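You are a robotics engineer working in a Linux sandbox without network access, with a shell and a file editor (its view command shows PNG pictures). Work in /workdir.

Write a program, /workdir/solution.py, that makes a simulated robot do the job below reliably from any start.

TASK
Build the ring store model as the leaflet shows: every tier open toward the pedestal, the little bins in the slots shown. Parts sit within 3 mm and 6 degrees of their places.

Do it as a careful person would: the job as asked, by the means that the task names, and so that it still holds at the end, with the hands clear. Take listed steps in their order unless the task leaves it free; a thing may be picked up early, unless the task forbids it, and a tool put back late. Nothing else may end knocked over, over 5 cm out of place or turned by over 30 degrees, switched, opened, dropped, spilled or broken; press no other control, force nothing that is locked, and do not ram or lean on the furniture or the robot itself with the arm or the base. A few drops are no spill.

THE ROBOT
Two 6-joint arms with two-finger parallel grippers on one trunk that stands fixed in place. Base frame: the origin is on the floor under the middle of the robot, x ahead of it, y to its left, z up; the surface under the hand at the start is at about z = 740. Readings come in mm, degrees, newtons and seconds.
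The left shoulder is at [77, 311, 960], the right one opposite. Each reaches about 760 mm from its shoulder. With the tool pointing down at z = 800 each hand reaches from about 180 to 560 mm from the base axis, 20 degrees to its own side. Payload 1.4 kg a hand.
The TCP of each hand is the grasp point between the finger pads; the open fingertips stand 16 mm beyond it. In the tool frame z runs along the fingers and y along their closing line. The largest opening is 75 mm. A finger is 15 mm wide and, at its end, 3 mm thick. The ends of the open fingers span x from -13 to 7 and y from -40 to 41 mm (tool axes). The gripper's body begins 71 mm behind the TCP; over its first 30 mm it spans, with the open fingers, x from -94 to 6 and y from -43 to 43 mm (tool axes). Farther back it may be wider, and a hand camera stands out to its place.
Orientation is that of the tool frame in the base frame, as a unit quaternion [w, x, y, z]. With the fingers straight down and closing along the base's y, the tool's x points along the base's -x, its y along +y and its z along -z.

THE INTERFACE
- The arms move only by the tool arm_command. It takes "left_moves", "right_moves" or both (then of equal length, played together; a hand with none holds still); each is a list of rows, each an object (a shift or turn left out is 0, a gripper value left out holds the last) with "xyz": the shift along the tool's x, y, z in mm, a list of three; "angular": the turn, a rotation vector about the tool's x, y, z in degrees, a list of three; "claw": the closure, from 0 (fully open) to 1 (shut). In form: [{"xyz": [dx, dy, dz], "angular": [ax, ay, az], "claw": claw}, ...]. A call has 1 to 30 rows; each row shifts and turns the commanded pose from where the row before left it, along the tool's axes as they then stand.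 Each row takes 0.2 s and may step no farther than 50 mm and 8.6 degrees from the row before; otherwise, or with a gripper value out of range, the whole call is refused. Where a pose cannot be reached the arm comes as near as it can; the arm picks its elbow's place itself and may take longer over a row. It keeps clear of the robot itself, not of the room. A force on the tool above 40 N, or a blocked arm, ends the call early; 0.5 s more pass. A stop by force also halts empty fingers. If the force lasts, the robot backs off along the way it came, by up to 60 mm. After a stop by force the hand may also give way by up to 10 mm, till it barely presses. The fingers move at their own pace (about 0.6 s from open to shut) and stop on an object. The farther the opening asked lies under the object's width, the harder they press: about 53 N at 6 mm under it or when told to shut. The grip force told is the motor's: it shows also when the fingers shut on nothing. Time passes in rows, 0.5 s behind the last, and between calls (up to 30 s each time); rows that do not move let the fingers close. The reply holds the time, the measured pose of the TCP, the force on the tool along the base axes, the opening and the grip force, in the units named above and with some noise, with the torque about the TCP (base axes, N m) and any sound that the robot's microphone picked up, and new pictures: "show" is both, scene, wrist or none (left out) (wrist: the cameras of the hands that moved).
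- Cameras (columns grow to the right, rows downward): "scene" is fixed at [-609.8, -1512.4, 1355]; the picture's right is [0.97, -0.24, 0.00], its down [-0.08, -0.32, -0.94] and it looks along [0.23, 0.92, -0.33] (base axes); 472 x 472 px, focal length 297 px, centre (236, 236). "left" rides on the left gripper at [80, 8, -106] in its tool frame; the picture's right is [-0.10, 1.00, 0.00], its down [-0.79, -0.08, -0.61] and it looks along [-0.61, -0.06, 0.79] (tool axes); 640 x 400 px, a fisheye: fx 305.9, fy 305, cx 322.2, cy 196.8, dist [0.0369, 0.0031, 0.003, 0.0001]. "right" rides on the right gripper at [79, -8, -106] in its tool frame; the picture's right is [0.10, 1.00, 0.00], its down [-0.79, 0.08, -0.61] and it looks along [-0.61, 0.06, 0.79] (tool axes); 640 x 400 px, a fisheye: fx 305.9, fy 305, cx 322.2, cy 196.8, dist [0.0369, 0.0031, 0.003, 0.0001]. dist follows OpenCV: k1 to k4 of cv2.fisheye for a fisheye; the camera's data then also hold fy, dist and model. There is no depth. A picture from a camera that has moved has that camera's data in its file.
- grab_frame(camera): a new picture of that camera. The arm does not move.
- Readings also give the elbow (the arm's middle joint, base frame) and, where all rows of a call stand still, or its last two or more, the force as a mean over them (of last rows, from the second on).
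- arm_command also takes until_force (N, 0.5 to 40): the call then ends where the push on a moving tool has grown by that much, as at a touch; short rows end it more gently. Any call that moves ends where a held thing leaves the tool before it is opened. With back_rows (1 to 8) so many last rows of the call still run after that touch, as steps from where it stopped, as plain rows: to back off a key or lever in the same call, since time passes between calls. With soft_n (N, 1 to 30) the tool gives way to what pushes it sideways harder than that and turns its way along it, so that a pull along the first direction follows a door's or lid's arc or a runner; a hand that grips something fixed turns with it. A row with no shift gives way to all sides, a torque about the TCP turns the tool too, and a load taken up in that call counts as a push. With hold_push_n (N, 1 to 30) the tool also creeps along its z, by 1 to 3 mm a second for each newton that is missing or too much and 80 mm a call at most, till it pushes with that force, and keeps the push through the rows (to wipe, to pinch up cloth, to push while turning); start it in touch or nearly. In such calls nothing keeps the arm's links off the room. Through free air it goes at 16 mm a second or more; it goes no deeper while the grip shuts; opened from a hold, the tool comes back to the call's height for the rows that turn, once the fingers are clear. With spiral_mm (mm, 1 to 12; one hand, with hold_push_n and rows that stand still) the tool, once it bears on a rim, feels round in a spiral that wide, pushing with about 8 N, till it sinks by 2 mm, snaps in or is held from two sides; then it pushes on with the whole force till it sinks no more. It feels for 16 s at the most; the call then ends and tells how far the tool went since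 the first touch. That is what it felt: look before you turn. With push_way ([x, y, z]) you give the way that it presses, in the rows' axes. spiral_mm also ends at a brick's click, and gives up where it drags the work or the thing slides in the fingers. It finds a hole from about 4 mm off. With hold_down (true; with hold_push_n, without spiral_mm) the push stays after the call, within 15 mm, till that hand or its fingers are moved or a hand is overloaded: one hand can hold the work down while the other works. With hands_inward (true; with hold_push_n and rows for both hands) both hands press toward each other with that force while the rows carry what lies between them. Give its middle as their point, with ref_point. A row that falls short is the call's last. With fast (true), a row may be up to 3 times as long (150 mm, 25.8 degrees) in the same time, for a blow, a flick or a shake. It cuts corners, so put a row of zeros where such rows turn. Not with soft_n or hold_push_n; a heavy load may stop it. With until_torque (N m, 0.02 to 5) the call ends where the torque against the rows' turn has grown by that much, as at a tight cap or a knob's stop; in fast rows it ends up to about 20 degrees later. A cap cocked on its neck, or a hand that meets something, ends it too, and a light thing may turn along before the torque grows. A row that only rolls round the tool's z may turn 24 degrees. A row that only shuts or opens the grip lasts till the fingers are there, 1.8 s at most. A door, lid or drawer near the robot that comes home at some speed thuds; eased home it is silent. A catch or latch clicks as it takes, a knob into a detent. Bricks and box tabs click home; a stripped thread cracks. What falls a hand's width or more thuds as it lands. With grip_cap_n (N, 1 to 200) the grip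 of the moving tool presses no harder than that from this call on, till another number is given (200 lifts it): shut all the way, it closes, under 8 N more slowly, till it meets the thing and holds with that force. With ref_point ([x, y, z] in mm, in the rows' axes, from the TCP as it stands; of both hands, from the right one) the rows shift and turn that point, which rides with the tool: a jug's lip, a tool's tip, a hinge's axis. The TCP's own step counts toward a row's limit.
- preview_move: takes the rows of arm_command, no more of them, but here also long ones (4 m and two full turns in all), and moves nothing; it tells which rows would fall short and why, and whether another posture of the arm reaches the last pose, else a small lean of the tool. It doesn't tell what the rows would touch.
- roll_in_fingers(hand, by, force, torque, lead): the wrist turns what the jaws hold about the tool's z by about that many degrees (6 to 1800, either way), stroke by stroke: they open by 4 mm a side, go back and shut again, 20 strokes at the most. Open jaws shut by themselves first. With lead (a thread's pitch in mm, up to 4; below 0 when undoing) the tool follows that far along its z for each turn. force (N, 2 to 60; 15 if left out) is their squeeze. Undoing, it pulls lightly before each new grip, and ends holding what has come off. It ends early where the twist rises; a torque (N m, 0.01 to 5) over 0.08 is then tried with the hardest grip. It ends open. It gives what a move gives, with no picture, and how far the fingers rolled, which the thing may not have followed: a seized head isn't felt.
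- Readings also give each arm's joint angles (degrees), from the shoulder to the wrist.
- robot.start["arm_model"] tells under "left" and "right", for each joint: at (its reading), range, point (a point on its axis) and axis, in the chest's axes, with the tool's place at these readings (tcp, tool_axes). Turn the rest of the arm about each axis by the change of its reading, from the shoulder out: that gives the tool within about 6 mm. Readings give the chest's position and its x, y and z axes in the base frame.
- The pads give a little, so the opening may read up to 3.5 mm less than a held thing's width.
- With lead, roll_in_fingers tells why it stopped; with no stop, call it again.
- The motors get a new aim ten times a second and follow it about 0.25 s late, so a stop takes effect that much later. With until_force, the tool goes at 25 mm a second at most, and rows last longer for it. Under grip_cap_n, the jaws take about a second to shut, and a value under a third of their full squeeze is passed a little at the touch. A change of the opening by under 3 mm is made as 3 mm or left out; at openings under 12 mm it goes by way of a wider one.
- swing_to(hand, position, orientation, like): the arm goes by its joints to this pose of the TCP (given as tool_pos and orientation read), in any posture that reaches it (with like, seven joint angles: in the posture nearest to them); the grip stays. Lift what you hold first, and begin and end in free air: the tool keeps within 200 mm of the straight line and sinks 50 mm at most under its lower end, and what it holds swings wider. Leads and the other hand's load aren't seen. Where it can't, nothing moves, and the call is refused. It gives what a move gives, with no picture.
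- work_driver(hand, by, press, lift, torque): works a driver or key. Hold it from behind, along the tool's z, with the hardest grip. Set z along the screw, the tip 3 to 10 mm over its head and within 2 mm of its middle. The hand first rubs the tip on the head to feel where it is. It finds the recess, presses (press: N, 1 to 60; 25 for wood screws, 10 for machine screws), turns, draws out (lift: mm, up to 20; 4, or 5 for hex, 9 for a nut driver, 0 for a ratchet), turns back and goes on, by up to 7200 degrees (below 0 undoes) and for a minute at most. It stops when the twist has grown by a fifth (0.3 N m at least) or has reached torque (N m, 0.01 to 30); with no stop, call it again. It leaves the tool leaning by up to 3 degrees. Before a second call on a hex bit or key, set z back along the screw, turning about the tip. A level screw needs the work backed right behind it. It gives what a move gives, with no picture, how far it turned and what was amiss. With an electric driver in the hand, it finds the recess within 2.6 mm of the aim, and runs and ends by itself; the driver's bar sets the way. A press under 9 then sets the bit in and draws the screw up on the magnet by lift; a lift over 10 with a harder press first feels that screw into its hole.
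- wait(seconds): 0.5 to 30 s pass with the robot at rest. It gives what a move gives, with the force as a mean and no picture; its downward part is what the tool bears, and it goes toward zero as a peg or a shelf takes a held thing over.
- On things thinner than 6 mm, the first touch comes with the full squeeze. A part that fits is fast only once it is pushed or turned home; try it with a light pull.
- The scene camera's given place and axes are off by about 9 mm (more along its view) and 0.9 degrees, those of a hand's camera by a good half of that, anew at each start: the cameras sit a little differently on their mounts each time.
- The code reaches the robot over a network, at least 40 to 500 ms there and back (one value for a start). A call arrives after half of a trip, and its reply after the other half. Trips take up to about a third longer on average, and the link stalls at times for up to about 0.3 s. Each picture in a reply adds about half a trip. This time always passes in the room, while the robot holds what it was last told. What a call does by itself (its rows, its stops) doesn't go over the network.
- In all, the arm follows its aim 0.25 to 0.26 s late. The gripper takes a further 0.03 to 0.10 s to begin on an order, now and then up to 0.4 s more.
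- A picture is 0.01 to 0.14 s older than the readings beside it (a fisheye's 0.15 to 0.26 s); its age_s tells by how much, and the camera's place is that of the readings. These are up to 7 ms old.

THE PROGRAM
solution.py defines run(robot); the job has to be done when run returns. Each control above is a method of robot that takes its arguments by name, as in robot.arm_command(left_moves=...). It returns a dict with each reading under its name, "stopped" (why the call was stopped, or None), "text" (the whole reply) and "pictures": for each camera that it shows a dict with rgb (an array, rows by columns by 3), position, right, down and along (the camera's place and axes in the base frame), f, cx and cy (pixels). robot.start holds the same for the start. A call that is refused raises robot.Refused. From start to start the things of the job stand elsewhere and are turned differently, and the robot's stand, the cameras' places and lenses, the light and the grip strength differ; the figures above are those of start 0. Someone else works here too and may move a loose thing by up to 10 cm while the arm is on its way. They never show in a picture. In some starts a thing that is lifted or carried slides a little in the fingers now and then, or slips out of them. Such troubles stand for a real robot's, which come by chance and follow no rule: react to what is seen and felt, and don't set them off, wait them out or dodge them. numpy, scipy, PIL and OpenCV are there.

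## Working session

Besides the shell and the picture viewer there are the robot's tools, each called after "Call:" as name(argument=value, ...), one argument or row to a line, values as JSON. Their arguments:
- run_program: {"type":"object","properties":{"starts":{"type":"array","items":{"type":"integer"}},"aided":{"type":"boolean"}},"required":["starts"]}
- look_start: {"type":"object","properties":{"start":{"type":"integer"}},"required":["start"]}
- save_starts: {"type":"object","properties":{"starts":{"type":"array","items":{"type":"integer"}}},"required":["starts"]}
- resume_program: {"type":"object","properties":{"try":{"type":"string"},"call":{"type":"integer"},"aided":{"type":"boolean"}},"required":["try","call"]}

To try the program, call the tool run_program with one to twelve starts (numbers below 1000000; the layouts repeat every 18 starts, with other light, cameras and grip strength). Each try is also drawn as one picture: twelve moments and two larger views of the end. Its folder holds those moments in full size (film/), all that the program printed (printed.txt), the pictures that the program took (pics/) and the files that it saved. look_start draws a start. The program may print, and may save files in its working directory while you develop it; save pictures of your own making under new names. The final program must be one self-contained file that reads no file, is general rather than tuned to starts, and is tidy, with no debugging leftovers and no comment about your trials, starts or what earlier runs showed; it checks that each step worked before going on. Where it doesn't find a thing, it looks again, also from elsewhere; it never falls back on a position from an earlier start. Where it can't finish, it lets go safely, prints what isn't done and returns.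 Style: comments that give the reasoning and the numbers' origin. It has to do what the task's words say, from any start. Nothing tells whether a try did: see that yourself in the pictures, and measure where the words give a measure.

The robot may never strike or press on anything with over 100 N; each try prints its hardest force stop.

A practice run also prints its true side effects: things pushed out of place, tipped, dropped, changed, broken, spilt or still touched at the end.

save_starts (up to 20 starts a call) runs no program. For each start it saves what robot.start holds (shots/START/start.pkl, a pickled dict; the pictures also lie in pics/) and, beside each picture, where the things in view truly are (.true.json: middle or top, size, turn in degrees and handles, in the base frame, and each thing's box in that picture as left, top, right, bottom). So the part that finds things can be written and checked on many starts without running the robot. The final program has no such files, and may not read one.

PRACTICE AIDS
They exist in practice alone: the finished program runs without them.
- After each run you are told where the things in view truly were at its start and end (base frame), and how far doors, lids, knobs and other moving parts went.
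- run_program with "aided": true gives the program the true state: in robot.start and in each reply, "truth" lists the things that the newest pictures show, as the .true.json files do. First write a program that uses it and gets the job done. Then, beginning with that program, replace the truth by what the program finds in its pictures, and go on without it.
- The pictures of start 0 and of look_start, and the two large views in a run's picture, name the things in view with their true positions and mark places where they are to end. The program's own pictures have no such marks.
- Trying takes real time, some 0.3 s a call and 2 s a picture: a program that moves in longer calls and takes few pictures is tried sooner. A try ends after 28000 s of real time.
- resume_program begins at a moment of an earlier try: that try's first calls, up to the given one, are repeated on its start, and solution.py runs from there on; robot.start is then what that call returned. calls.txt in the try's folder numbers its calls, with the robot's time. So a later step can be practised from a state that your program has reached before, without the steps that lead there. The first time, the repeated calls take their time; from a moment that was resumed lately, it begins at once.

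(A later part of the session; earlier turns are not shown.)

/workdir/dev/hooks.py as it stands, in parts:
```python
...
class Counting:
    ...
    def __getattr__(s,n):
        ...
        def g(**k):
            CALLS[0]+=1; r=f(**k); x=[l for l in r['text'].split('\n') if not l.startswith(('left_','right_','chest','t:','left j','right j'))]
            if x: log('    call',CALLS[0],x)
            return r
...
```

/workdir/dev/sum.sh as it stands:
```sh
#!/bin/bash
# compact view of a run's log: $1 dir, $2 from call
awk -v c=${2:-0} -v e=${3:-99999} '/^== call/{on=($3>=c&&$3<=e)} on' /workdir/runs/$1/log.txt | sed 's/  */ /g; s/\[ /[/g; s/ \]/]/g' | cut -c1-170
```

```bash
cd /workdir && sed -i "s/'right j'))\]/'right j','stops so far'))]/" dev/hooks.py; dev/sum.sh 023_start3 24 24; dev/sum.sh 023_start3 197 235;  dev/sum.sh 023_start3 316 327; dev/sum.sh 023_start3 398 410 | grep -v "stops so far"; python -c "
import cv2,numpy as np
a=[cv2.imread(f'runs/023_start3/m/{n}.jpg') for n in ('316','327','398')]; cv2.imwrite('pics/a.png',cv2.resize(np.vstack(a),None,fx=.8,fy=.8,interpolation=cv2.INTER_AREA))"
```

```text
== call 24 real 57 tier [301. 305. 179.] Lw58y90p10 cost 0.0 -> tier 1 of the left tower
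 sight 0.54 moved [-2.7 1.1 1. 0.1]
 sight 0.57 moved [-0.5 -1.1 -1.1 -0.2]
 grip 0 57.2 15.9
 call 32 ['stopped in row 6 (left hand): the held thing left the tool; the commanded pose is now the measured one']
!! Trying again: the left arm fell short: stopped in row 6 (left hand): the held thing left the tool; the commanded pose is now the measured one.
 grip 74 73.6 0.0
== call 197 real 292 bin [279. -45. 61.] Rw16y90p15 cost 0.5 -> bin 2 of the right tower
 sight 0.79 moved [1.1 1.7 1.4 0.2]
 sight 0.76 moved [0.2 -1. -0.5 0.2]
 grip 28 17.3 0.1
 206 rel [-1.3 2.3 60.6 1.7 1.8 -0.9] site [-1. -0.6 -0.1] 0.76 load 0.80 [0.3 0.5 -1.1] f [8. 5. 1.]
 209 rel [-0.8 0.9 27.8 0.3 0.1 -0.] site [-0.2 -1.5 0.3] 0.76 load 0.79 [0.1 -0. 0.] f [-0. -1. 2.]
 210 rel [-1.8 0.6 0.6 0.3 0.2 -0.1] site [-0.8 -2.1 0.4] 0.75 load 0.69 [0.1 -0. 0.] f [-1. -2. 5.]
 216 rel [-1.1 1. 27.5 0.2 0.1 0.1] site [0.2 -0.9 0.4] 0.76 load 0.78 [-0.2 0.4 -0.1] f [2. -0. 2.]
 217 rel [-1.9 0.4 0.5 0.1 0. -0.1] site [-0.5 -1.8 0.5] 0.75 load 0.72 [0.1 0.1 0.1] f [2. 1. 3.]
 220 rel [-0.7 -0.3 28.2 1.3 -0.2 0.2] site [-0.1 -0.8 0.5] 0.76 load 0.75 [0.3 -1.1 -1.4] f [2. -0. 3.]
 221 rel [-2.5 0.4 1.7 1.6 -0.1 0.1] site [-0.5 -1.5 0.7] 0.76 load 0.70 [0.1 -0.1 -0.2] f [2. -0. 6.]
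 226 rel [-0.9 0.4 27.7 0.6 0.3 -0.1] site [-0.5 -1.9 0.2] 0.76 load 0.73 [-0.2 0.4 -0.2] f [1. -0. 2.]
 227 rel [-0.6 -0.2 2.3 0.9 0.2 -0.2] site [-0.2 -1.8 0.4] 0.76 load 0.70 [0.2 -0.1 -0.1] f [4. 1. 5.]
 232 rel [-0. -1.1 26.8 0.6 -0.2 0.] site [-0.2 -1.2 0.9] 0.76 load 0.73 [-0.2 0.3 -0.6] f [1. -1. 3.]
 233 rel [-0.5 -1. 2. 0.9 0. 0.] site [-0.3 -1.7 1.] 0.76 load 0.69 [0. 0. -0.2] f [-0. -1. 5.]
 grip 1.0 0.0 0.0
 sits True [1.5 1. 0.3] [-0.7 -1.1 1. -0.2] site 0.77
== call 235 real 348 bin [608. -236. 163.] Rw16y-90p30 cost 1.3 -> bin 2 of the middle tower
 sight 0.75 moved [-0.4 -3.1 0.2 0.3]
 sight 0.68 moved [0.3 0.1 0.5 0.1]
 grip 28 13.1 0.1
 245 rel [-0.5 -1.8 55.4 -0.9 -0.4 -0.8] site [2.4 0.3 0.6] 0.72 load 0.76 [0.6 1.8 -0.8] f [1. 0. 3.]
 248 rel [1.4 -2. 28.7 -0.8 -0.2 -0.1] site [1.8 1. 0.6] 0.70 load 0.81 [0.2 0.2 -0.1] f [1. 1. 3.]
 250 rel [1.2 -0.5 28.1 -0. -0.5 -0.] site [1.7 0.9 0.6] 0.70 load 0.79 [0.3 -0.2 -0.] f [1. 0. 2.]
 251 rel [1.4 -0.5 0.5 -0.4 -0.2 -0.2] site [2.4 1.3 0.5] 0.71 load 0.79 [0.3 -0.2 -0.1] f [3. 2. 7.]
 grip 1.0 0.0 3.8
 sits False [2.5 0.8 1.5] [1.8 0.4 0.8 -1.5] site 0.71
 sight 0.84 moved [1.9 0.8 -0.1 0.2]
 sight 0.67 moved [-0.7 -0. 0.8 0.3]
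 grip 28 14.2 0.1
 259 rel [2.4 3. 50.7 -0.1 0. 0.5] site [3.4 0.3 0.5] 0.70 load 0.73 [-0.3 0.6 -0.7] f [-0. 1. 3.]
 262 rel [1.7 -0.9 27.4 -0.7 -0.3 -0.2] site [1.6 1. 0.5] 0.69 load 0.76 [0.3 -0.1 -0.2] f [1. 0. 3.]
 263 rel [1.9 -1.1 0.6 -0.8 -0.4 -0.2] site [1.9 1.5 0.4] 0.70 load 0.79 [0.3 -0.1 0.1] f [-1. 0. 5.]
 266 rel [0.3 -0.3 27.4 -0.1 -0.1 -0.2] site [1.1 0.8 0.1] 0.69 load 0.78 [-0. 0.2 -0.] f [1. -0. 4.]
 267 rel [0.8 -1.1 0.6 -0.4 -0.2 -0.] site [1.5 1.4 0.5] 0.69 load 0.73 [0.2 -0. 0.] f [0. 0. 5.]
 grip 1.0 0.0 0.0
 sits True [1.7 1. 0.6] [1.6 -0.4 1. 0.2] site 0.71
== call 316 real 489 tier [529. 291. -135.] Lw58y90p35 cost 0.3 -> tier 3 of the right tower
 sight 0.56 moved [0.4 1.9 -0.6 -0.2]
 sight -0.06 moved [0. 0. 0. 0.]
!! Trying again: a tier is not where it was.
== call 327 real 503 tier [538. 264. -140.] Lw58y90p35 cost 0.3 -> tier 3 of the right tower
 sight 0.58 moved [-1.1 3.5 -0.2 -0.5]
 sight -0.01 moved [-0. 0. 0. -0.]
!! Trying again: a tier is not where it was.
== call 398 real 620 bin [602. -152. 15.] Rw36y0p25 cost 2.7 -> [560. -220. 75.]
 sight 0.84 moved [-0.3 2.8 -0.1 0.2]
 sight 0.77 moved [-0.7 -0.8 0.5 0.3]
 grip 48 34.9 0.0
 grip 18 17.3 0.0
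 sight -0.04 moved [-0. 0. 0. 0.]
!! Trying again: a bin is not where it was.
== call 410 real 639 bin [577. -171. 96.] Rw16y-90p30 cost 1.8 -> bin 3 of the left tower
 sight 0.47 moved [-5.2 -9.5 -4.6 -1.6]
!! Trying again: the right arm fell short: stopped in row 10 (right hand): the arm was blocked (hand on something outside); the commanded pose is now the measured one.
```

View /workdir/pics/a.png

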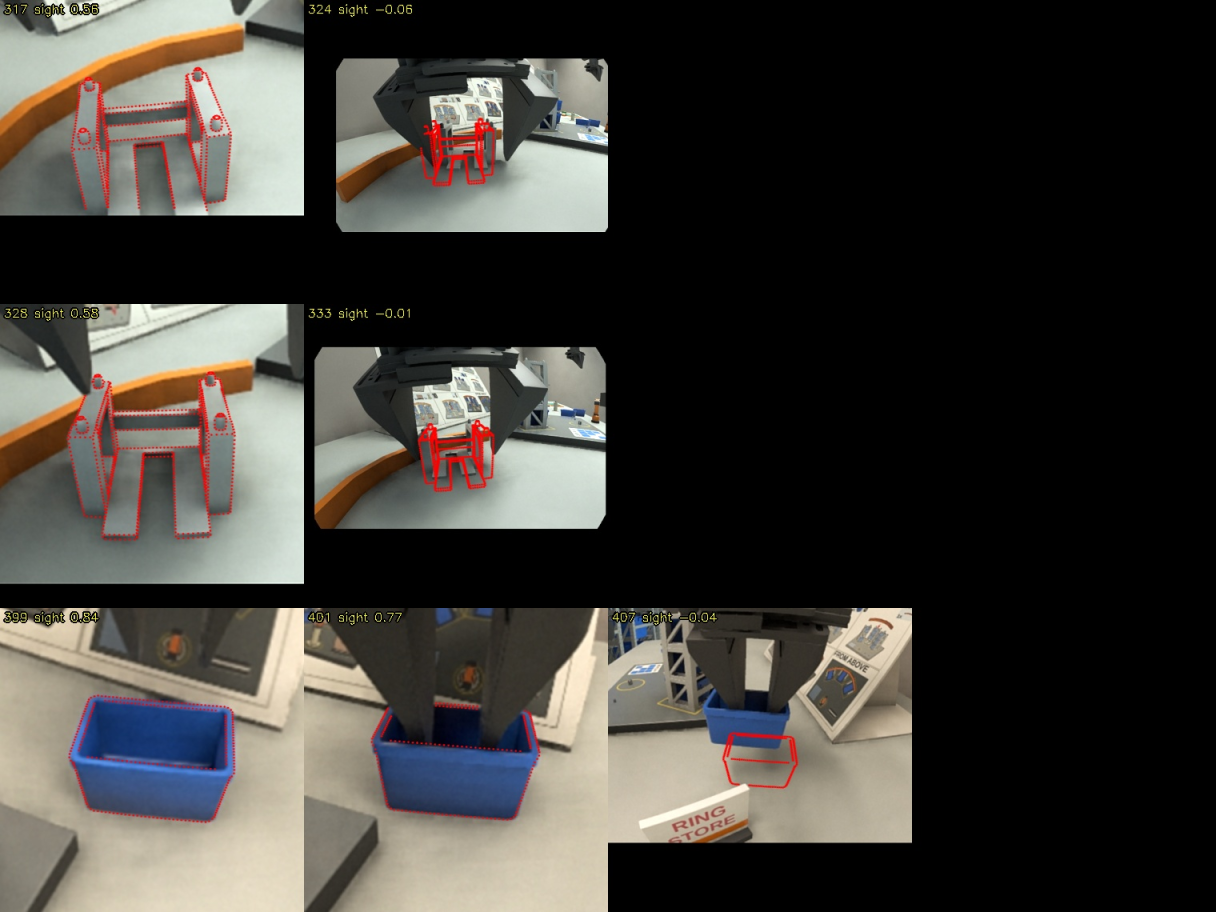

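```bash
cd /workdir && ls && wc -l src/*.py dev/*.py && cat src/10_geom.py src/20_models.py
```

```text
dev
pics
runs
shots
solution.py
src
start0
summ.py
   180 src/10_geom.py
   141 src/20_models.py
   179 src/30_vision.py
   233 src/40_arm.py
   284 src/50_find.py
   314 src/55_plan.py
   309 src/60_task.py
    42 dev/cal3.py
    27 dev/dev.py
    21 dev/draw.py
     5 dev/ends.py
    16 dev/fing0.py
    34 dev/fitbase.py
    28 dev/fitfing.py
    39 dev/fitparts.py
    40 dev/fitparts2.py
    28 dev/fittier.py
    13 dev/fric.py
    82 dev/hooks.py
    34 dev/kinfit.py
    84 dev/lib0.py
     7 dev/noise.py
     8 dev/nudge.py
     9 dev/old.py
    37 dev/ph.py
    22 dev/rect.py
    27 dev/rect2.py
    13 dev/rim.py
    19 dev/stick.py
     5 dev/surv.py
     6 dev/teye.py
    16 dev/tfind.py
    22 dev/tplan.py
   119 dev/vis0.py
    19 dev/why.py
  2462 total
from collections import namedtuple
from copy import copy
from functools import lru_cache
from itertools import product

import cv2
import numpy as np
from scipy.optimize import least_squares
from scipy.spatial import ConvexHull
from scipy.spatial.transform import Rotation

# ---------------------------------------------------------------------------
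# Poses (4 x 4 matrices; mm and degrees throughout)
# ---------------------------------------------------------------------------

RAD = np.pi / 180


def rot(axis, angle):
    """Pose that turns about the x, y or z axis (0, 1, 2); for several angles, a stack of poses."""
    c, s = np.cos(angle * RAD), np.sin(angle * RAD)
    i, j = (axis + 1) % 3, (axis + 2) % 3
    T = np.zeros(np.shape(angle) + (4, 4))
    T[..., axis, axis] = T[..., 3, 3] = 1
    T[..., i, i], T[..., i, j], T[..., j, i], T[..., j, j] = c, -s, s, c
    return T


def shift(x, y, z):
    T = np.eye(4)
    T[:3, 3] = x, y, z
    return T


def raised(T, height):
    return shift(0, 0, height) @ T


def upright(x, y, z, yaw):
    return shift(x, y, z) @ rot(2, yaw)


def from_vector(v):
    """Pose from a shift (first three) and a rotation vector (last three)."""
    T = shift(*v[:3])
    T[:3, :3] = cv2.Rodrigues(np.asarray(v[3:], float) * RAD)[0]
    return T


def to_vector(T):
    return np.r_[T[:3, 3], Rotation.from_matrix(T[:3, :3]).as_rotvec(degrees=True)]


inverse = np.linalg.inv


def apply(T, points):
    if T.ndim > 2:
        return points @ T[..., :3, :3].swapaxes(-1, -2) + T[..., None, :3, 3]
    return np.asarray(points) @ T[:3, :3].T + T[:3, 3]


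def yaw_of(T):
    return np.arctan2(T[1, 0] - T[0, 1], T[0, 0] + T[1, 1]) / RAD


def tilt_of(T):
    return np.arccos(np.clip(T[2, 2], -1, 1)) / RAD


def wrap(angle, period=360):
    return (angle + period / 2) % period - period / 2


def unit(v):
    return v / (np.linalg.norm(v, axis=-1, keepdims=True) + 1e-12)


# ---------------------------------------------------------------------------
# Shapes: unions of convex solids, each given by its corners
# ---------------------------------------------------------------------------

def box(x0, x1, y0, y1, z0, z1):
    return np.array([[x, y, z] for x in (x0, x1) for y in (y0, y1) for z in (z0, z1)], float)


def ring(radius, z, x=0.0, y=0.0, sides=16):
    a = (np.arange(sides) + 0.5) * 2 * np.pi / sides
    return np.stack([x + radius * np.cos(a), y + radius * np.sin(a), np.full(sides, float(z))], 1)


def cylinder(radius, z0, z1, x=0.0, y=0.0, sides=16):
    return np.vstack([ring(radius, z0, x, y, sides), ring(radius, z1, x, y, sides)])


STEP, ROUND, YELLOW, BLUE = range(4)


class Shape:
    """Convex solids, with points sampled along the edges that a picture can show.

    An edge is a STEP in brightness, a ROUND side that shows only as an outline,
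    the middle of a printed YELLOW line, or the outline of a BLUE thing.
    `prints` are (kind, from, to, normal) of lines drawn on a face.
    """

    def __init__(self, solids, prints=(), spacing=2.0, blue=False):
        self.solids = solids
        self.corners = np.vstack(solids)
        self.low, self.high = self.corners.min(0), self.corners.max(0)
        self.centre = (self.low + self.high) / 2
        self.radius = np.linalg.norm(self.corners - self.centre, axis=1).max()
        planes, edges = [], []
        for corners in solids:
            hull = ConvexHull(corners)
            planes.append(np.unique(hull.equations.round(4), axis=0))
            normals = hull.equations[:, :3]
            for i, others in enumerate(hull.neighbors):
                for k, j in enumerate(others):
                    bend = normals[i] @ normals[j]
                    if i < j and bend < 0.999:
                        a, b = corners[np.delete(hull.simplices[i], k)]
                        kind = BLUE if blue else ROUND if bend > 0.68 else STEP
                        edges.append((kind, a, b, normals[i], normals[j]))
        self.planes = np.vstack(planes)
        ends = np.cumsum([0] + [len(p) for p in planes])
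        self.faces = [slice(a, b) for a, b in zip(ends, ends[1:])]      # each solid's rows of the planes
        edges += [(kind, np.array(a, float), np.array(b, float), n, n) for kind, a, b, n in prints]
        rows = []
        for kind, a, b, n1, n2 in edges:
            count = max(1, int(round(np.linalg.norm(b - a) / spacing)))
            for t in (np.arange(count) + 0.5) / count:
                rows.append(np.r_[a + t * (b - a), unit(b - a), n1, n2, kind])
        rows = np.array(rows)
        p, n1, n2 = rows[:, :3], rows[:, 6:9], rows[:, 9:12]
        # Where another solid continues a face, the edge between them does not show.
        bend = np.sum(n1 * n2, 1, keepdims=True)
        over1 = self.depth(p + 0.05 * n1 - 0.2 * unit(n2 - bend * n1)) < 0
        over2 = self.depth(p + 0.05 * n2 - 0.2 * unit(n1 - bend * n2)) < 0
        beyond = self.depth(p + 0.1 * (n1 + n2)) < 0
        crease = beyond & (over1 != over2)
        keep = crease | ~(over1 | over2 | beyond)
        n1[crease & over1] = n2[crease & over1]
        n2[crease & over2] = n1[crease & over2]
        self.points, self.tangents = p[keep], rows[keep, 3:6]
        self.normals1, self.normals2 = n1[keep], n2[keep]
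        self.kinds = rows[keep, 12].astype(int)

    def depth(self, points):
        """How far points lie outside the shape (a lower bound); below 0 inside."""
        heights = self.planes[:, :3] @ points.T + self.planes[:, 3:]
        return np.min([heights[i].max(0) for i in self.faces], 0)

    def showing(self, eye):
        """Indices of the edge points that show from eye, and the way out of the shape at each."""
        view = unit(eye - self.points)
        facing1, facing2 = np.sum(view * self.normals1, 1), np.sum(view * self.normals2, 1)
        outline = (self.kinds == ROUND) | (self.kinds == BLUE)
        i = np.flatnonzero(np.where(outline, facing1 * facing2 < 0, np.maximum(facing1, facing2) > 0.03))
        outward = unit(self.normals1[i] + self.normals2[i])
        lifted = self.points[i] + 0.25 * outward
        # A blue outline must not have more blue behind it either.
        keep = ~self.hides(eye, lifted + 80 * (self.kinds[i, None] == BLUE) * unit(lifted - eye))
        return i[keep], outward[keep]

    def hides(self, eye, points, margin=0.0):
        """Which points lie behind the shape (grown by margin) as seen from eye."""
        rays, middle = points - eye, self.centre - eye
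        lengths, reach = np.einsum("ij,ij->i", rays, rays), rays @ middle
        along = (reach / lengths).clip(0, 1)
        near = middle @ middle - along * (2 * reach - along * lengths) < (self.radius + margin) ** 2
        hidden = np.zeros(len(points), bool)
        if near.any():
            slope = (self.planes[:, :3] @ rays[near].T).astype(np.float32)
            height = (self.planes[:, :3] @ eye + self.planes[:, 3] - margin).astype(np.float32)[:, None]
            slope[slope == 0] = 1e-9
            t = -height / slope
            enter, leave = np.where(slope < 0, t, 0), np.where(slope > 0, t, 1)
            hidden[near] = np.any([enter[i].max(0, initial=0) < leave[i].min(0, initial=1) for i in self.faces], 0)
        return hidden


# ---------------------------------------------------------------------------
# The kit. All sizes were measured from close-up pictures of the parts.
# Each part's origin is the middle of its underside; +y is its back.
# ---------------------------------------------------------------------------

TABLE_Z = 740.0
PLATE = 14.0                    # thickness of the base plate; its origin is on its top face
RING = shift(0, -72, 0)         # centre of the ring, where the pedestal stands
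TOWER_ANGLES = (35, 0, -35)     # left, middle and right tower as seen from the pedestal
TOWER_RADIUS = 147.1
TIER_HEIGHT = 39.0
STUDS = [(x, y) for x in (-24.5, 24.5) for y in (-17.6, 17.6)]
BIN_IN_TIER = shift(0, -9.7, 2.5)    # as in the leaflet's view from above: flush with the rails' front
SIGN_PLACE = shift(91.65, -75.3, 0)
STICKER = (-127.5, -61.1, -100.2, -33.8)    # the BIN PLAN: left, right, bottom, top
STICKER_COLUMNS, STICKER_ROWS = (-113.5, -94.3, -75.1), (-89.0, -72.8, -56.5)
UP = np.array([0.0, 0.0, 1.0])


def tower_place(tower, level):
    return RING @ rot(2, TOWER_ANGLES[tower]) @ shift(0, TOWER_RADIUS, level * TIER_HEIGHT)


Place = namedtuple("Place", "name kind pose")


def leaflet_steps(bin_plan):
    """The leaflet's steps in their order; each is a list of places on the base for one kind of part."""
    towers, steps = ("left", "middle", "right"), []
    for level in range(3):
        for kind, wanted, within in (("tier", [True] * 3, np.eye(4)), ("bin", bin_plan[level], BIN_IN_TIER)):
            steps.append([Place(f"{kind} {level + 1} of the {towers[t]} tower", kind, tower_place(t, level) @ within)
                          for t in range(3) if wanted[t]])
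    rest = {"beam": RING @ shift(0, 164.7, 3 * TIER_HEIGHT), "sign": SIGN_PLACE, "pedestal": RING,
            "figure": raised(RING, 48.4)}
    return steps + [[Place(kind, kind, pose)] for kind, pose in rest.items()]


def loop(kind, corners, trim=0.0):
    """Printed lines round a polygon on a face that looks up."""
    pairs = zip(np.roll(corners, 1, axis=0), corners)
    return [(kind, a + trim * (b - a), b + trim * (a - b), UP) for a, b in pairs]


def base_shape():
    solids = [box(-140, 140, -110, 110, -PLATE, 0), apply(RING, cylinder(3, 0, 8, sides=12))]
    solids += [apply(SIGN_PLACE, cylinder(2, 0, 4.5, x, sides=12)) for x in (-20, 20)]
    prints = loop(YELLOW, apply(RING, ring(25.2, 0, sides=48)))
    for tower in range(3):
        T = tower_place(tower, 0)
        solids += [apply(T, cylinder(2, 0, 4.5, x, y, 12)) for x, y in STUDS]
        footprint = [[-33.1, -39.7, 0], [33.1, -39.7, 0], [33.1, 26.5, 0], [-33.1, 26.5, 0]]
        prints += loop(YELLOW, apply(T, footprint), 0.05)
    x0, x1, y0, y1 = STICKER
    prints += loop(STEP, np.array([[x0, y0, 0.4], [x1, y0, 0.4], [x1, y1, 0.4], [x0, y1, 0.4]]))
    return Shape(solids, prints, 3.0)


def tier_shape():
    top = TIER_HEIGHT
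    solids = [box(-20, 20, 18.2, 22.1, 15.8, 23.6), box(-20, 20, 18.1, 22.1, 0, 2.5)]
    for x, y in STUDS:
        solids.append(box(x - 4.5, x + 4.5, y - 4.5, y + 4.5, 0, top))
        solids.append(np.vstack([cylinder(2.05, top, top + 3.5, x, y, 10), ring(1.1, top + 5.1, x, y, 10)]))
    for side in (-1, 1):
        brace = [[24.5 + i * 1.2, y, z + k * 2.6] for i in (-1, 1) for k in (-1, 1)
                 for y, z in ((-13.1, 7.8), (13.1, 33.5))]
        for solid in (box(20.2, 28.8, -13.1, 13.1, top - 4.8, top), box(20.3, 28.7, -13.1, 13.1, 0, 4.2),
                      np.array(brace), box(7.2, 20, -33.9, 18.1, 0, 2.5)):
            solids.append(solid * [side, 1, 1])
    return Shape(solids, spacing=1.8)


def bin_shape():
    def rounded(a, b, z):
        return [[i * x, k * y, z] for i in (-1, 1) for k in (-1, 1) for x, y in ((a, b - 2.3), (a - 2.3, b))]
    mouth = np.array([[-15.9, -25.3, 30.2], [15.9, -25.3, 30.2], [15.9, 25.3, 30.2], [-15.9, 25.3, 30.2]])
    return Shape([np.array(rounded(14.7, 24.2, 0) + rounded(18, 27.3, 28.3)),
                  np.array(rounded(18.6, 28, 28.3) + rounded(18.6, 28, 30.2))], loop(STEP, mouth, 0.06), 1.5, blue=True)


def beam_shape():
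    """Three straight pieces over the towers' backs, and two that join them."""
    def end(angle, x):
        return apply(shift(0, -164.7, 0) @ rot(2, angle), [[x, r, z] for r in (160.2, 169.2) for z in (0, 18)])
    ends = [end(angle, x) for angle in TOWER_ANGLES for x in (-29.1, 29.1)]
    return Shape([np.vstack(pair) for pair in zip(ends, ends[1:])], spacing=2.5)


def sign_shape():
    stripe = [(STEP, [-29.5, side * 2.4, z], [29.5, side * 2.4, z], np.array([0.0, side, 0.0]))
              for side in (-1, 1) for z in (10.6, 18.2)]
    return Shape([box(-29.6, 29.6, -8.9, 8.9, 0, 6.6), box(-29.6, 29.6, -2.4, 2.4, 6.6, 48.2)], stripe, 1.5)


def pedestal_shape():
    steps = ((20, 0, 2.5), (10.8, 2.5, 44.4), (15.6, 44.4, 48.4))
    return Shape([cylinder(*step, sides=24) for step in steps] + [cylinder(2.9, 48.4, 55, sides=12)])


def figure_shape():
    """The little model arm; it reaches out along +y."""
    def roller(radius, half_width, at):
        return cylinder(radius, -half_width, half_width, *at)[:, [2, 0, 1]]

    def link(half_width, half_depth, a, b):
        across = half_depth * unit(b - a)[::-1] * [-1, 1]
        return np.array([[x, *(e + k * across)] for x in (-half_width, half_width) for e in (a, b) for k in (-1, 1)])

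    shoulder, elbow, wrist = np.array([[2, 25.5], [-11.9, 66.8], [23.7, 75.1]])
    return Shape([cylinder(14.8, 0, 7.4), cylinder(12.4, 7.4, 21), roller(8.8, 8.8, shoulder),
                  link(7, 4.8, shoulder, elbow), roller(7.9, 8.9, elbow), link(6.7, 3.5, elbow, wrist),
                  roller(5.4, 8.9, wrist), box(-7.6, 7.6, 18.9, 28.3, 60.5, 75)])


def leaflet_shape():
    """An A3 sheet that leans back by 30 degrees, away from the robot; its grid and dark panel show well."""
    lean = rot(1, 30) @ rot(2, -90) @ rot(0, 90)
    lines = loop(STEP, np.array([[109, 13, 0], [198, 13, 0], [198, 82, 0], [109, 82, 0]]))
    lines += [(STEP, [x, 9, 0], [x, 274, 0], UP) for x in (-101, 0, 101)]
    lines += [(STEP, [-200, y, 0], [200, y, 0], UP) for y in (98, 186)]
    prints = [(kind, apply(lean, a), apply(lean, b), lean[:3, 2]) for kind, a, b, _ in lines]
    return Shape([apply(lean, box(-212, 212, 0, 301, -1, 0))], prints, 6.0)


SHAPES = {"leaflet": leaflet_shape(), "base": base_shape(), "tier": tier_shape(), "bin": bin_shape(), "beam": beam_shape(),
          "sign": sign_shape(), "pedestal": pedestal_shape(), "figure": figure_shape()}
SYMMETRY = {"bin": 180, "sign": 180, "pedestal": 1}       # turns that make no difference

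# A finger in the tool frame, in cuts from its tip up: z, camera-side x, far x, thickness.
FINGER_CUTS = np.array([[16, 5, -7.2, 3.4], [-5, 5.7, -23.7, 6.3], [-30, 8.6, -39, 12.9], [-58, 11, -70, 22.6]])


@lru_cache(maxsize=64)
def finger_shape(opening):
    cuts = [np.array([[near, 0, z], [near - 1, thick, z], [far, 0, z], [far, thick / 2, z]])
            for z, near, far, thick in FINGER_CUTS]
    return Shape([(np.vstack(pair) + [0, opening / 2, 0]) * [1, side, 1]
                  for side in (-1, 1) for pair in zip(cuts, cuts[1:])], spacing=1.5)
```

```bash
cd /workdir && cat src/30_vision.py src/40_arm.py
```

```text
# ---------------------------------------------------------------------------
# Pictures, and fitting the shapes' edges to them
# ---------------------------------------------------------------------------

# Weights of red, green and blue that bring out each colour and leave grey at zero.
TINTS = {"blue": (-0.5, -0.5, 1), "orange": (1, -0.8, -0.2), "yellow": (-0.7, 1.7, -1)}


class Picture:
    """A hand camera's fisheye picture, with the arm's state when it was taken."""

    def __init__(self, arm):
        data = arm.reply["pictures"][arm.name]
        self.arm, self.q, self.lag = arm, arm.q, arm.aim - arm.q
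        self.pose = arm.camera_pose(self.q, self.lag, arm.errors)
        self.cover = [finger_shape(round(arm.width)), HAND_BODY]
        self.maps = {}
        self.focal = np.array([data["f"], data["fy"]])
        self.centre = np.array([data["cx"], data["cy"]])
        self.dist = np.asarray(data["dist"])
        self.rgb = cv2.GaussianBlur(np.asarray(data["rgb"], np.float32), (0, 0), 0.6)
        # Most of a picture is plain, so the smaller steps between neighbours measure its grain.
        steps = np.diff(cv2.blur(self.rgb[:200, 100:-100], (1, 3)), axis=1)
        self.grain = max(np.percentile(np.sqrt((steps ** 2).mean(2)), 35), 0.3)

    @property
    def hand(self):
        return self.pose @ inverse(self.arm.eye)

    def bulge(self, angle):
        a, (k1, k2, k3, k4) = angle * angle, self.dist
        return 1 + a * (k1 + a * (k2 + a * (k3 + a * k4)))

    def project(self, points):
        seen = apply(inverse(self.pose), points)
        off = np.hypot(seen[..., 0], seen[..., 1]) + 1e-9
        angle = np.arctan2(off, seen[..., 2])
        return self.centre + self.focal * seen[..., :2] * (angle * self.bulge(angle) / off)[..., None]

    def inside(self, pixels):
        height, width = self.rgb.shape[:2]
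        u, v = pixels[..., 0], pixels[..., 1]
        # The lens's circle of 345 px cuts off the corners.
        return ((u > 4) & (u < width - 5) & (v > 4) & (v < height - 5)
                & (np.linalg.norm(pixels - self.centre, axis=-1) < 335))

    def sample(self, pixels):
        pixels = pixels.astype(np.float32)
        return cv2.remap(self.rgb, pixels[..., 0], pixels[..., 1], cv2.INTER_LINEAR, borderMode=cv2.BORDER_REPLICATE)

    def shows(self, points, others=()):
        """Which points lie in the picture and behind neither the hand nor the others."""
        shown = self.inside(self.project(points))
        if not shown.any():
            return shown
        # Only things near the bundle of rays need a closer look.
        eye, middle = self.pose[:3, 3], points[shown].mean(0)
        spread, way = np.linalg.norm(points[shown] - middle, axis=1).max(), middle - eye
        for shape, T in [*((shape, self.hand) for shape in self.cover), *others]:
            to = apply(T, shape.centre) - eye
            off = to - way * min(max(to @ way / (way @ way), 0), 1)
            if off @ off > (spread + shape.radius) ** 2:
                continue
            back = inverse(T)
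            shown[shown] = ~shape.hides(apply(back, eye), apply(back, points[shown]), 0.6)
        return shown

    def lines(self, tint, blur):
        """The picture's edges in one tint, as vectors at twice their angle, so that clutter cancels when blurred."""
        if (tint, blur) not in self.maps:
            light = self.rgb.mean(2) + 10
            if tint == "grey":
                shade, faint = np.log(light), 0.02
            else:
                shade, faint = self.rgb @ np.float32(TINTS[tint]) / light, 0.03
                shade = (shade - np.median(shade) - 0.05).clip(0)
            shade = cv2.GaussianBlur(shade, (0, 0), 0.7)
            down, right = np.gradient(shade)
            noise = self.grain / cv2.blur(light, (9, 9))
            vectors = np.dstack([down * down - right * right, -2 * down * right])
            vectors /= (down * down + right * right + faint ** 2 + noise ** 2)[..., None]
            self.maps[tint, blur] = cv2.GaussianBlur(vectors, (0, 0), blur)
        return self.maps[tint, blur]


class Edges:
    """The edge points of placed shapes (pairs of shape and pose) that a picture should show."""

    def __init__(self, picture, items, others=()):
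        found = []
        for n, (shape, T) in enumerate(items):
            i, outward = shape.showing(apply(inverse(T), picture.pose[:3, 3]))
            keep = picture.shows(apply(T, shape.points[i] + 0.25 * outward), [*items[:n], *items[n + 1:], *others])
            i, R = i[keep], T[:3, :3].T
            found.append((apply(T, shape.points[i]), shape.tangents[i] @ R, outward[keep] @ R, shape.kinds[i]))
        self.picture = picture
        self.points, self.tangents, outward, self.kinds = map(np.concatenate, zip(*found))
        self.pixels = picture.project(self.points)
        self.along = unit(picture.project(self.points + 0.2 * self.tangents) - self.pixels)
        across = self.along[:, ::-1] * [-1, 1]
        out = np.sum((picture.project(self.points + 0.2 * outward) - self.pixels) * across, 1)
        self.across = across * np.where(out < 0, -1, 1)[:, None]

    def __len__(self):
        return len(self.points)

    def peaks(self, reach):
        """Across each edge point, every half pixel within reach: where an edge lies and how strong it is."""
        offsets = np.arange(-reach - 2.5, reach + 2.6, 0.5)
        line = self.pixels[:, None] + offsets[None, :, None] * self.across[:, None]
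        profile = sum(self.picture.sample(line + a * self.along[:, None]) for a in (-1.5, 0, 1.5)) / 3
        step = profile[:, 5:-3] - profile[:, 3:-5]
        y = profile @ np.float32([0.7, 0.7, -1.1])
        ridge = (y[:, 3:-5] + y[:, 4:-4] + y[:, 5:-3]) / 3 - (y[:, :-8] + y[:, 8:]) / 2
        kinds = self.kinds[:, None]
        strength = np.where(kinds == YELLOW, ridge, np.where(kinds == BLUE, (step[..., 0] - step[..., 2]) / 2,
                                                             np.sqrt((step * step).mean(2)))).clip(0)
        a, b, c = strength[:, :-2], strength[:, 1:-1], strength[:, 2:]
        peak = (b > a) & (b >= c)
        where = offsets[5:-5] + np.where(peak, 0.25 * (a - c) / np.minimum(a - 2 * b + c, -1e-6), 0)
        b = np.where(peak, b, 0)
        # A peak counts as far as it stands out of the grain and compares with the strongest near it.
        worth = b ** 2 / (b ** 2 + (4 * self.picture.grain) ** 2) * np.sqrt(b / (b.max(1, keepdims=True) + 1e-6))
        return where, worth

    def slopes(self, frame):
        """Pixels across each edge per mm and degree that the shapes move in the frame's axes."""
        G = np.stack([np.sum((self.picture.project(self.points + 0.05 * axis) - self.pixels) * self.across, 1)
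                      for axis in frame[:3, :3].T], 1) / 0.05
        return np.hstack([G, np.cross(apply(inverse(frame), self.points), G) * RAD])


Fit = namedtuple("Fit", "move score count information")


def track(picture, items, others, frame, slack, reaches=(6, 3, 2)):
    """Moves the items as one body onto the picture's edges.

    `slack` is how far they may be off (mm and degrees, in the frame's axes).
    The score is the share of their edge points that the picture confirms.
    """
    prior = np.diag(1 / np.asarray(slack, float) ** 2)
    x, move = np.zeros(6), np.eye(4)
    for reach in reaches:
        edges = Edges(picture, [(shape, move @ T) for shape, T in items], others)
        if len(edges) < 12:
            return Fit(np.eye(4), 0.0, 0, np.zeros((6, 6)))
        where, worth = edges.peaks(reach)
        J, step = edges.slopes(frame @ shift(*x[:3])), np.zeros(6)
        for width in np.geomspace(reach / 2, max(reach / 5, 0.6), 8):
            miss = where - (J @ step)[:, None]
            share = worth * np.exp(-0.5 * (miss / width) ** 2)
            total = share.sum(1)
            miss = (share * miss).sum(1) / (total + 1e-9)
            weight = total / (total + 0.15) / (2 * width) ** 2
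            information = (J.T * weight) @ J
            step += np.linalg.solve(information + prior, (J.T * weight) @ miss - prior @ (x + step))
        x += step
        move = frame @ from_vector(x) @ inverse(frame)
    return Fit(move, float(np.mean(total / (total + 0.15))), len(edges), information)


def search(picture, items, others, frame, spans, steps):
    """The best move of the items on a grid of small shifts and turns; tracking alone can lock onto a wrong edge."""
    edges = Edges(picture, items, others)
    if len(edges) < 12:
        return np.eye(4), 0.0
    grid = np.stack(np.meshgrid(*[np.arange(-a, a + 1e-6, b) for a, b in zip(spans, steps)]), -1).reshape(-1, 6)
    some = slice(None, None, 1 + len(edges) // 250)
    offsets = grid.astype(np.float32) @ edges.slopes(frame)[some].T.astype(np.float32)
    reach = int(min(np.abs(offsets).max() + 3, 45))
    worth = edges.peaks(reach)[1][some].astype(np.float32)
    table = np.minimum(6 * cv2.GaussianBlur(worth, (0, 0), 2.4, sigmaY=0.01), 1)
    table -= 0.5 * table.mean(1, keepdims=True)
    columns = np.clip(np.rint((offsets + reach) * 2).astype(int), 0, table.shape[1] - 1)
    scores = table[np.arange(len(table)), columns].mean(1)
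    return frame @ from_vector(grid[scores.argmax()]) @ inverse(frame), float(scores.max())


# ---------------------------------------------------------------------------
# The arms
# ---------------------------------------------------------------------------

# Link lengths and joint ranges are those of robot.start["arm_model"]; its third joint is fixed.
SIDES = {"left": 1, "right": -1}
UPPER_ARM, FOREARM, FOREARM_BEND = 264.0, np.hypot(245, 60), np.arctan2(60, 245) / RAD
JOINT_LOW = np.array([-148, -88, 2, -88, 2, -118.0])
JOINT_HIGH = np.array([173, 118, 175, 88, 178, 118.0])
WRIST_TO_TCP = np.array([44, 0, 166.3])
CAMERA_MOUNTS = {"left": from_vector([79.39, 8.05, -106.06, -28.47, -31.33, 91.73]),
                 "right": from_vector([79.48, -7.88, -107.52, -30.59, -27.7, 81.06])}
OPEN = 75.0
# Degrees by which friction keeps each joint behind its command (measured in free air).
FRICTION_LAG = np.array([0.3, 1.2, 0.75, 0.65, 0.57, 0.6])
RUN_IN = np.array([0.6, 1.2, 1.2, 1.2, 0.8, 0.8])
HAND_BODY = Shape([box(-102, 13, -63, 63, -95, -54)], spacing=50)


def arm_frames(side, q):
    """Poses of the elbow, the wrist and the tool at these joint angles (or at each of a stack)."""
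    q = np.moveaxis(q, -1, 0)
    shoulder = shift(60, 300 * side, 960) @ rot(2, -side * q[0]) @ shift(20, 0, 0) @ rot(1, q[1])
    elbow = shoulder @ shift(0, 0, UPPER_ARM) @ rot(1, q[2] - 90)
    wrist = elbow @ shift(245, 0, 60) @ rot(1, q[3])
    flange = wrist @ shift(74, 0, 0) @ rot(2, side * (q[4] - 90)) @ rot(0, -side * q[5]) @ rot(1, 90)
    return elbow, wrist, flange @ shift(*WRIST_TO_TCP)


def tool_pose(side, q):
    return arm_frames(side, q)[2]


def joint_angles(side, T):
    """Joint angles (elbow up) for one tool pose or a stack of them; NaN out of reach."""
    R = T[..., :3, :3]
    x, y, z = np.moveaxis(T[..., :3, 3] - R @ WRIST_TO_TCP - [60, 300 * side, 960], -1, 0)
    turn = np.arctan2(y, x)
    c, s = np.cos(turn), np.sin(turn)

    def in_arm_plane(v):
        return c * v[..., 0] + s * v[..., 1], c * v[..., 1] - s * v[..., 0], v[..., 2]

    (zx, zy, zz), (_, yy, _), (_, xy, _) = (in_arm_plane(R[..., :, k]) for k in (2, 1, 0))
    dip, swing, roll = np.arctan2(-zz, zx), np.arcsin(np.clip(zy, -1, 1)), np.arctan2(xy, yy)
    out, up = np.hypot(x, y) - 20 - 74 * np.cos(dip), z + 74 * np.sin(dip)
    span = np.hypot(out, up)
    with np.errstate(invalid="ignore"):
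        elbow = np.arccos((UPPER_ARM ** 2 + FOREARM ** 2 - span ** 2) / (2 * UPPER_ARM * FOREARM))
        rise = np.arccos((UPPER_ARM ** 2 + span ** 2 - FOREARM ** 2) / (2 * UPPER_ARM * span))
    q1, q2 = 90 - (np.arctan2(up, out) + rise) / RAD, 180 - elbow / RAD + FOREARM_BEND
    return np.stack([-side * turn / RAD, q1, q2, dip / RAD - q1 - q2 + 90, 90 + side * swing / RAD,
                     -side * roll / RAD], -1)


def joint_room(q):
    """Degrees left to the nearest joint limit; the stretched elbow counts as one, 20 degrees early."""
    room = np.minimum(q - JOINT_LOW, JOINT_HIGH - q).min(-1)
    return np.nan_to_num(np.minimum(room, q[..., 2] - FOREARM_BEND - 20), nan=-99)


def hand_down(yaw, pitch=0.0, roll=0.0):
    """Fingers down, the camera on the side opposite to yaw; a pitch swings the camera down."""
    return rot(2, yaw) @ rot(1, -pitch) @ rot(0, roll) @ rot(1, 180)


class Setback(Exception):
    """A step went wrong in a way that another try may mend."""


class Failed(Exception):
    """The job cannot be finished."""


class Arm:
    """One arm, with a model of where its hand truly is.

    `errors` holds the joints' zero offsets (6), the share of a joint's lag behind
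    its command that the link lags again (6), the camera's mount (6) and the
    shoulder's seat (6). `eye` is the camera's pose as seen from the fingers.
    """

    def __init__(self, robot, name):
        self.robot, self.name, self.side = robot, name, SIDES[name]
        self.errors = np.zeros(24)
        self.eye = CAMERA_MOUNTS[name]
        self.lag = np.array([-FRICTION_LAG, FRICTION_LAG])
        self.way = np.ones(6)
        self.load = self.held = None        # the thing in the fingers, and its pose in the hand's frame
        self.read(robot.start)
        self.aim = self.q.copy()

    def read(self, reply):
        # Joint angles come in tenths of a degree; the tool's place, in tenths of a mm, refines them.
        q = np.delete(np.array(reply[self.name + "_joint angles"], float), 2)
        place = tool_pose(self.side, q)[:3, 3]
        J = np.array([tool_pose(self.side, q + 0.01 * e)[:3, 3] - place for e in np.eye(6)]).T / 0.01
        miss = reply[self.name + "_tool_pos"] - place
        self.q = q + J.T @ np.linalg.solve(J @ J.T + 4 * np.eye(3), miss)
        self.width = reply[self.name + "_gripper_width"]
        self.force = np.array(reply[self.name + "_contact_force"])
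        self.reply = reply

    def seat(self, errors):
        middle = shift(60, 300 * self.side, 920)
        return middle @ from_vector(errors[18:]) @ inverse(middle)

    def camera_pose(self, q, lag, errors):
        tool = tool_pose(self.side, q + errors[:6] + errors[6:12] * lag)
        return self.seat(errors) @ tool @ CAMERA_MOUNTS[self.name] @ from_vector(errors[12:18])

    def hand_at(self, q):
        return self.camera_pose(q, 0, self.errors) @ inverse(self.eye)

    @property
    def links(self):
        """The joint readings that would put the links where they are if no joint lagged."""
        return self.q + self.errors[6:12] * (self.aim - self.q)

    @property
    def hand(self):
        return self.hand_at(self.links)

    def joints_for(self, hand):
        """Readings at which the hand truly has this pose (or each of a stack)."""
        mount = CAMERA_MOUNTS[self.name] @ from_vector(self.errors[12:18])
        tool = inverse(self.seat(self.errors)) @ hand @ self.eye @ inverse(mount)
        return joint_angles(self.side, tool) - self.errors[:6]

    def command(self, aims, opening=None, look=False, **options):
        """Sends the arm through these joint aims, a row each; `look` takes a picture at the end."""
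        rows, last = [], tool_pose(self.side, self.aim)
        for aim in aims:
            pose = tool_pose(self.side, aim)
            step = to_vector(inverse(last) @ pose)
            rows.append({"xyz": step[:3].tolist(), "angular": step[3:].tolist()})
            last = pose
        if opening is not None:
            rows[0]["claw"] = float(np.clip(1 - opening / OPEN, 0, 1))
        # A picture is up to 0.26 s old, so the arm first stands still for two rows.
        rows += [{"xyz": [0, 0, 0]}] * 2 * look
        for i in range(0, len(rows), 30):
            if look and i + 30 >= len(rows):
                options["show"] = "wrist"
            self.read(self.robot.arm_command(**{self.name + "_moves": rows[i:i + 30]}, **options))
            if self.reply["stopped"] or "out of reach" in self.reply["text"]:
                why = self.reply["stopped"] or "a pose was out of reach"
                self.swing(self.q)
                raise Setback(f"the {self.name} arm fell short: {why}")
        self.aim = np.array(aims[-1])
        return Picture(self) if look else None

    def swing(self, q):
        """Rows count from the commanded pose, which is not known at the start or after a stop; a swing sets it."""
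        T = tool_pose(self.side, q)
        x, y, z, w = Rotation.from_matrix(T[:3, :3]).as_quat()
        self.aim = q.copy()
        self.read(self.robot.swing_to(hand=self.name, position=T[:3, 3].tolist(), orientation=[w, x, y, z],
                                      like=np.insert(self.q, 2, 0).tolist()))

    def grip(self, opening, **options):
        return self.command([self.aim], opening, **options)

    def leading(self, path, pace):
        """Aims along a path of joint readings at `pace` mm a row, each joint's command leading by its lag."""
        aims, q, aim = [], self.links, self.aim
        for goal in path:
            step = np.abs(goal - q)
            reach = np.linalg.norm(tool_pose(self.side, goal)[:3, 3] - tool_pose(self.side, q)[:3, 3])
            count = int(np.ceil(max(reach / pace, step.sum() / (0.25 * pace + 1), step.max() / (0.12 * pace + 1), 1)))
            lag = np.where(goal > q, self.lag[1], self.lag[0])
            lead = np.where(step > 0.03, lag * (1 - self.errors[6:12]), aim - q)
            aims += [q + (goal - q) * (k + 1) / count + lead for k in range(count)]
            q, aim = goal, aims[-1]
        return aims

    def follow(self, path, pace=40.0, **options):
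        return self.command(self.split(self.leading(path, pace)), **options)

    def split(self, aims):
        """Adds aims wherever a row would pass the limits of 50 mm and 8.6 degrees."""
        out, last = [], self.aim
        for aim in aims:
            step = to_vector(inverse(tool_pose(self.side, last)) @ tool_pose(self.side, aim))
            count = int(max(np.linalg.norm(step[:3]) / 46, np.linalg.norm(step[3:]) / 8)) + 1
            out += [last + (aim - last) * (k + 1) / count for k in range(count)]
            last = aim
        return out

    def column(self, hand, heights, spare=-4):
        """Joint readings for the hand at these heights over a pose, as far as the joints have `spare` degrees left."""
        path = self.joints_for(np.array([raised(hand, height) for height in heights]))
        return path[np.logical_and.accumulate(joint_room(path) > spare)]

    def lift(self, rise, **options):
        """Takes the hand straight up, or as far up as it reaches."""
        path = self.column(self.hand, np.linspace(0, rise, int(rise / 8) + 2)[1:])
        return self.follow(list(path) or [self.links], 8, **options)

    def run_in(self, goal, rise, **options):
        """Comes down to a pose from `rise` mm above it.

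        Friction makes a joint's resting place depend on the side it came from, so
        every joint is first taken back far enough to arrive from a known side.
        """
        path = self.column(goal, np.linspace(0, rise, int(rise / 4) + 1))[::-1]
        if len(path) < 3:
            raise Setback(f"the {self.name} arm cannot come straight down there")
        travel = path[-1] - path[0]
        self.way = np.where(np.abs(travel) > 0.25, np.sign(travel), self.way)
        back = self.way * np.maximum(RUN_IN - self.way * travel, 0)
        path -= back * np.linspace(1, -0.5, len(path)).clip(0)[:, None]
        lead = np.where(self.way > 0, self.lag[1], self.lag[0]) * (1 - self.errors[6:12])
        behind = np.where(self.way > 0, self.lag[0], self.lag[1]) * (1 - self.errors[6:12])
        aims = self.leading([path[0]], 15.0)[:-1] + [path[0] + behind] * 2
        return self.command(self.split(aims + list(path + lead)), **options)

    def learn_lag(self):
        """Notes the joints' lag after a run-in in free air; they stick and slip, so one reading counts only in part."""
        i = (self.way > 0).astype(int), np.arange(6)
        self.lag[i] += 0.6 * (self.aim - self.q - self.lag[i])

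    def line_up(self, goal, rise, within):
        """Runs in to a pose until the joint readings put the hand within so many mm of it sideways."""
        for attempt in range(6):
            self.run_in(goal, 12 if attempt else rise)
            self.learn_lag()
            miss = self.hand[:3, 3] - goal[:3, 3]
            if np.linalg.norm(miss * [1, 1, 0.4]) < within * (1 + attempt / 6):
                break
        return self.command([self.aim], look=True)
```

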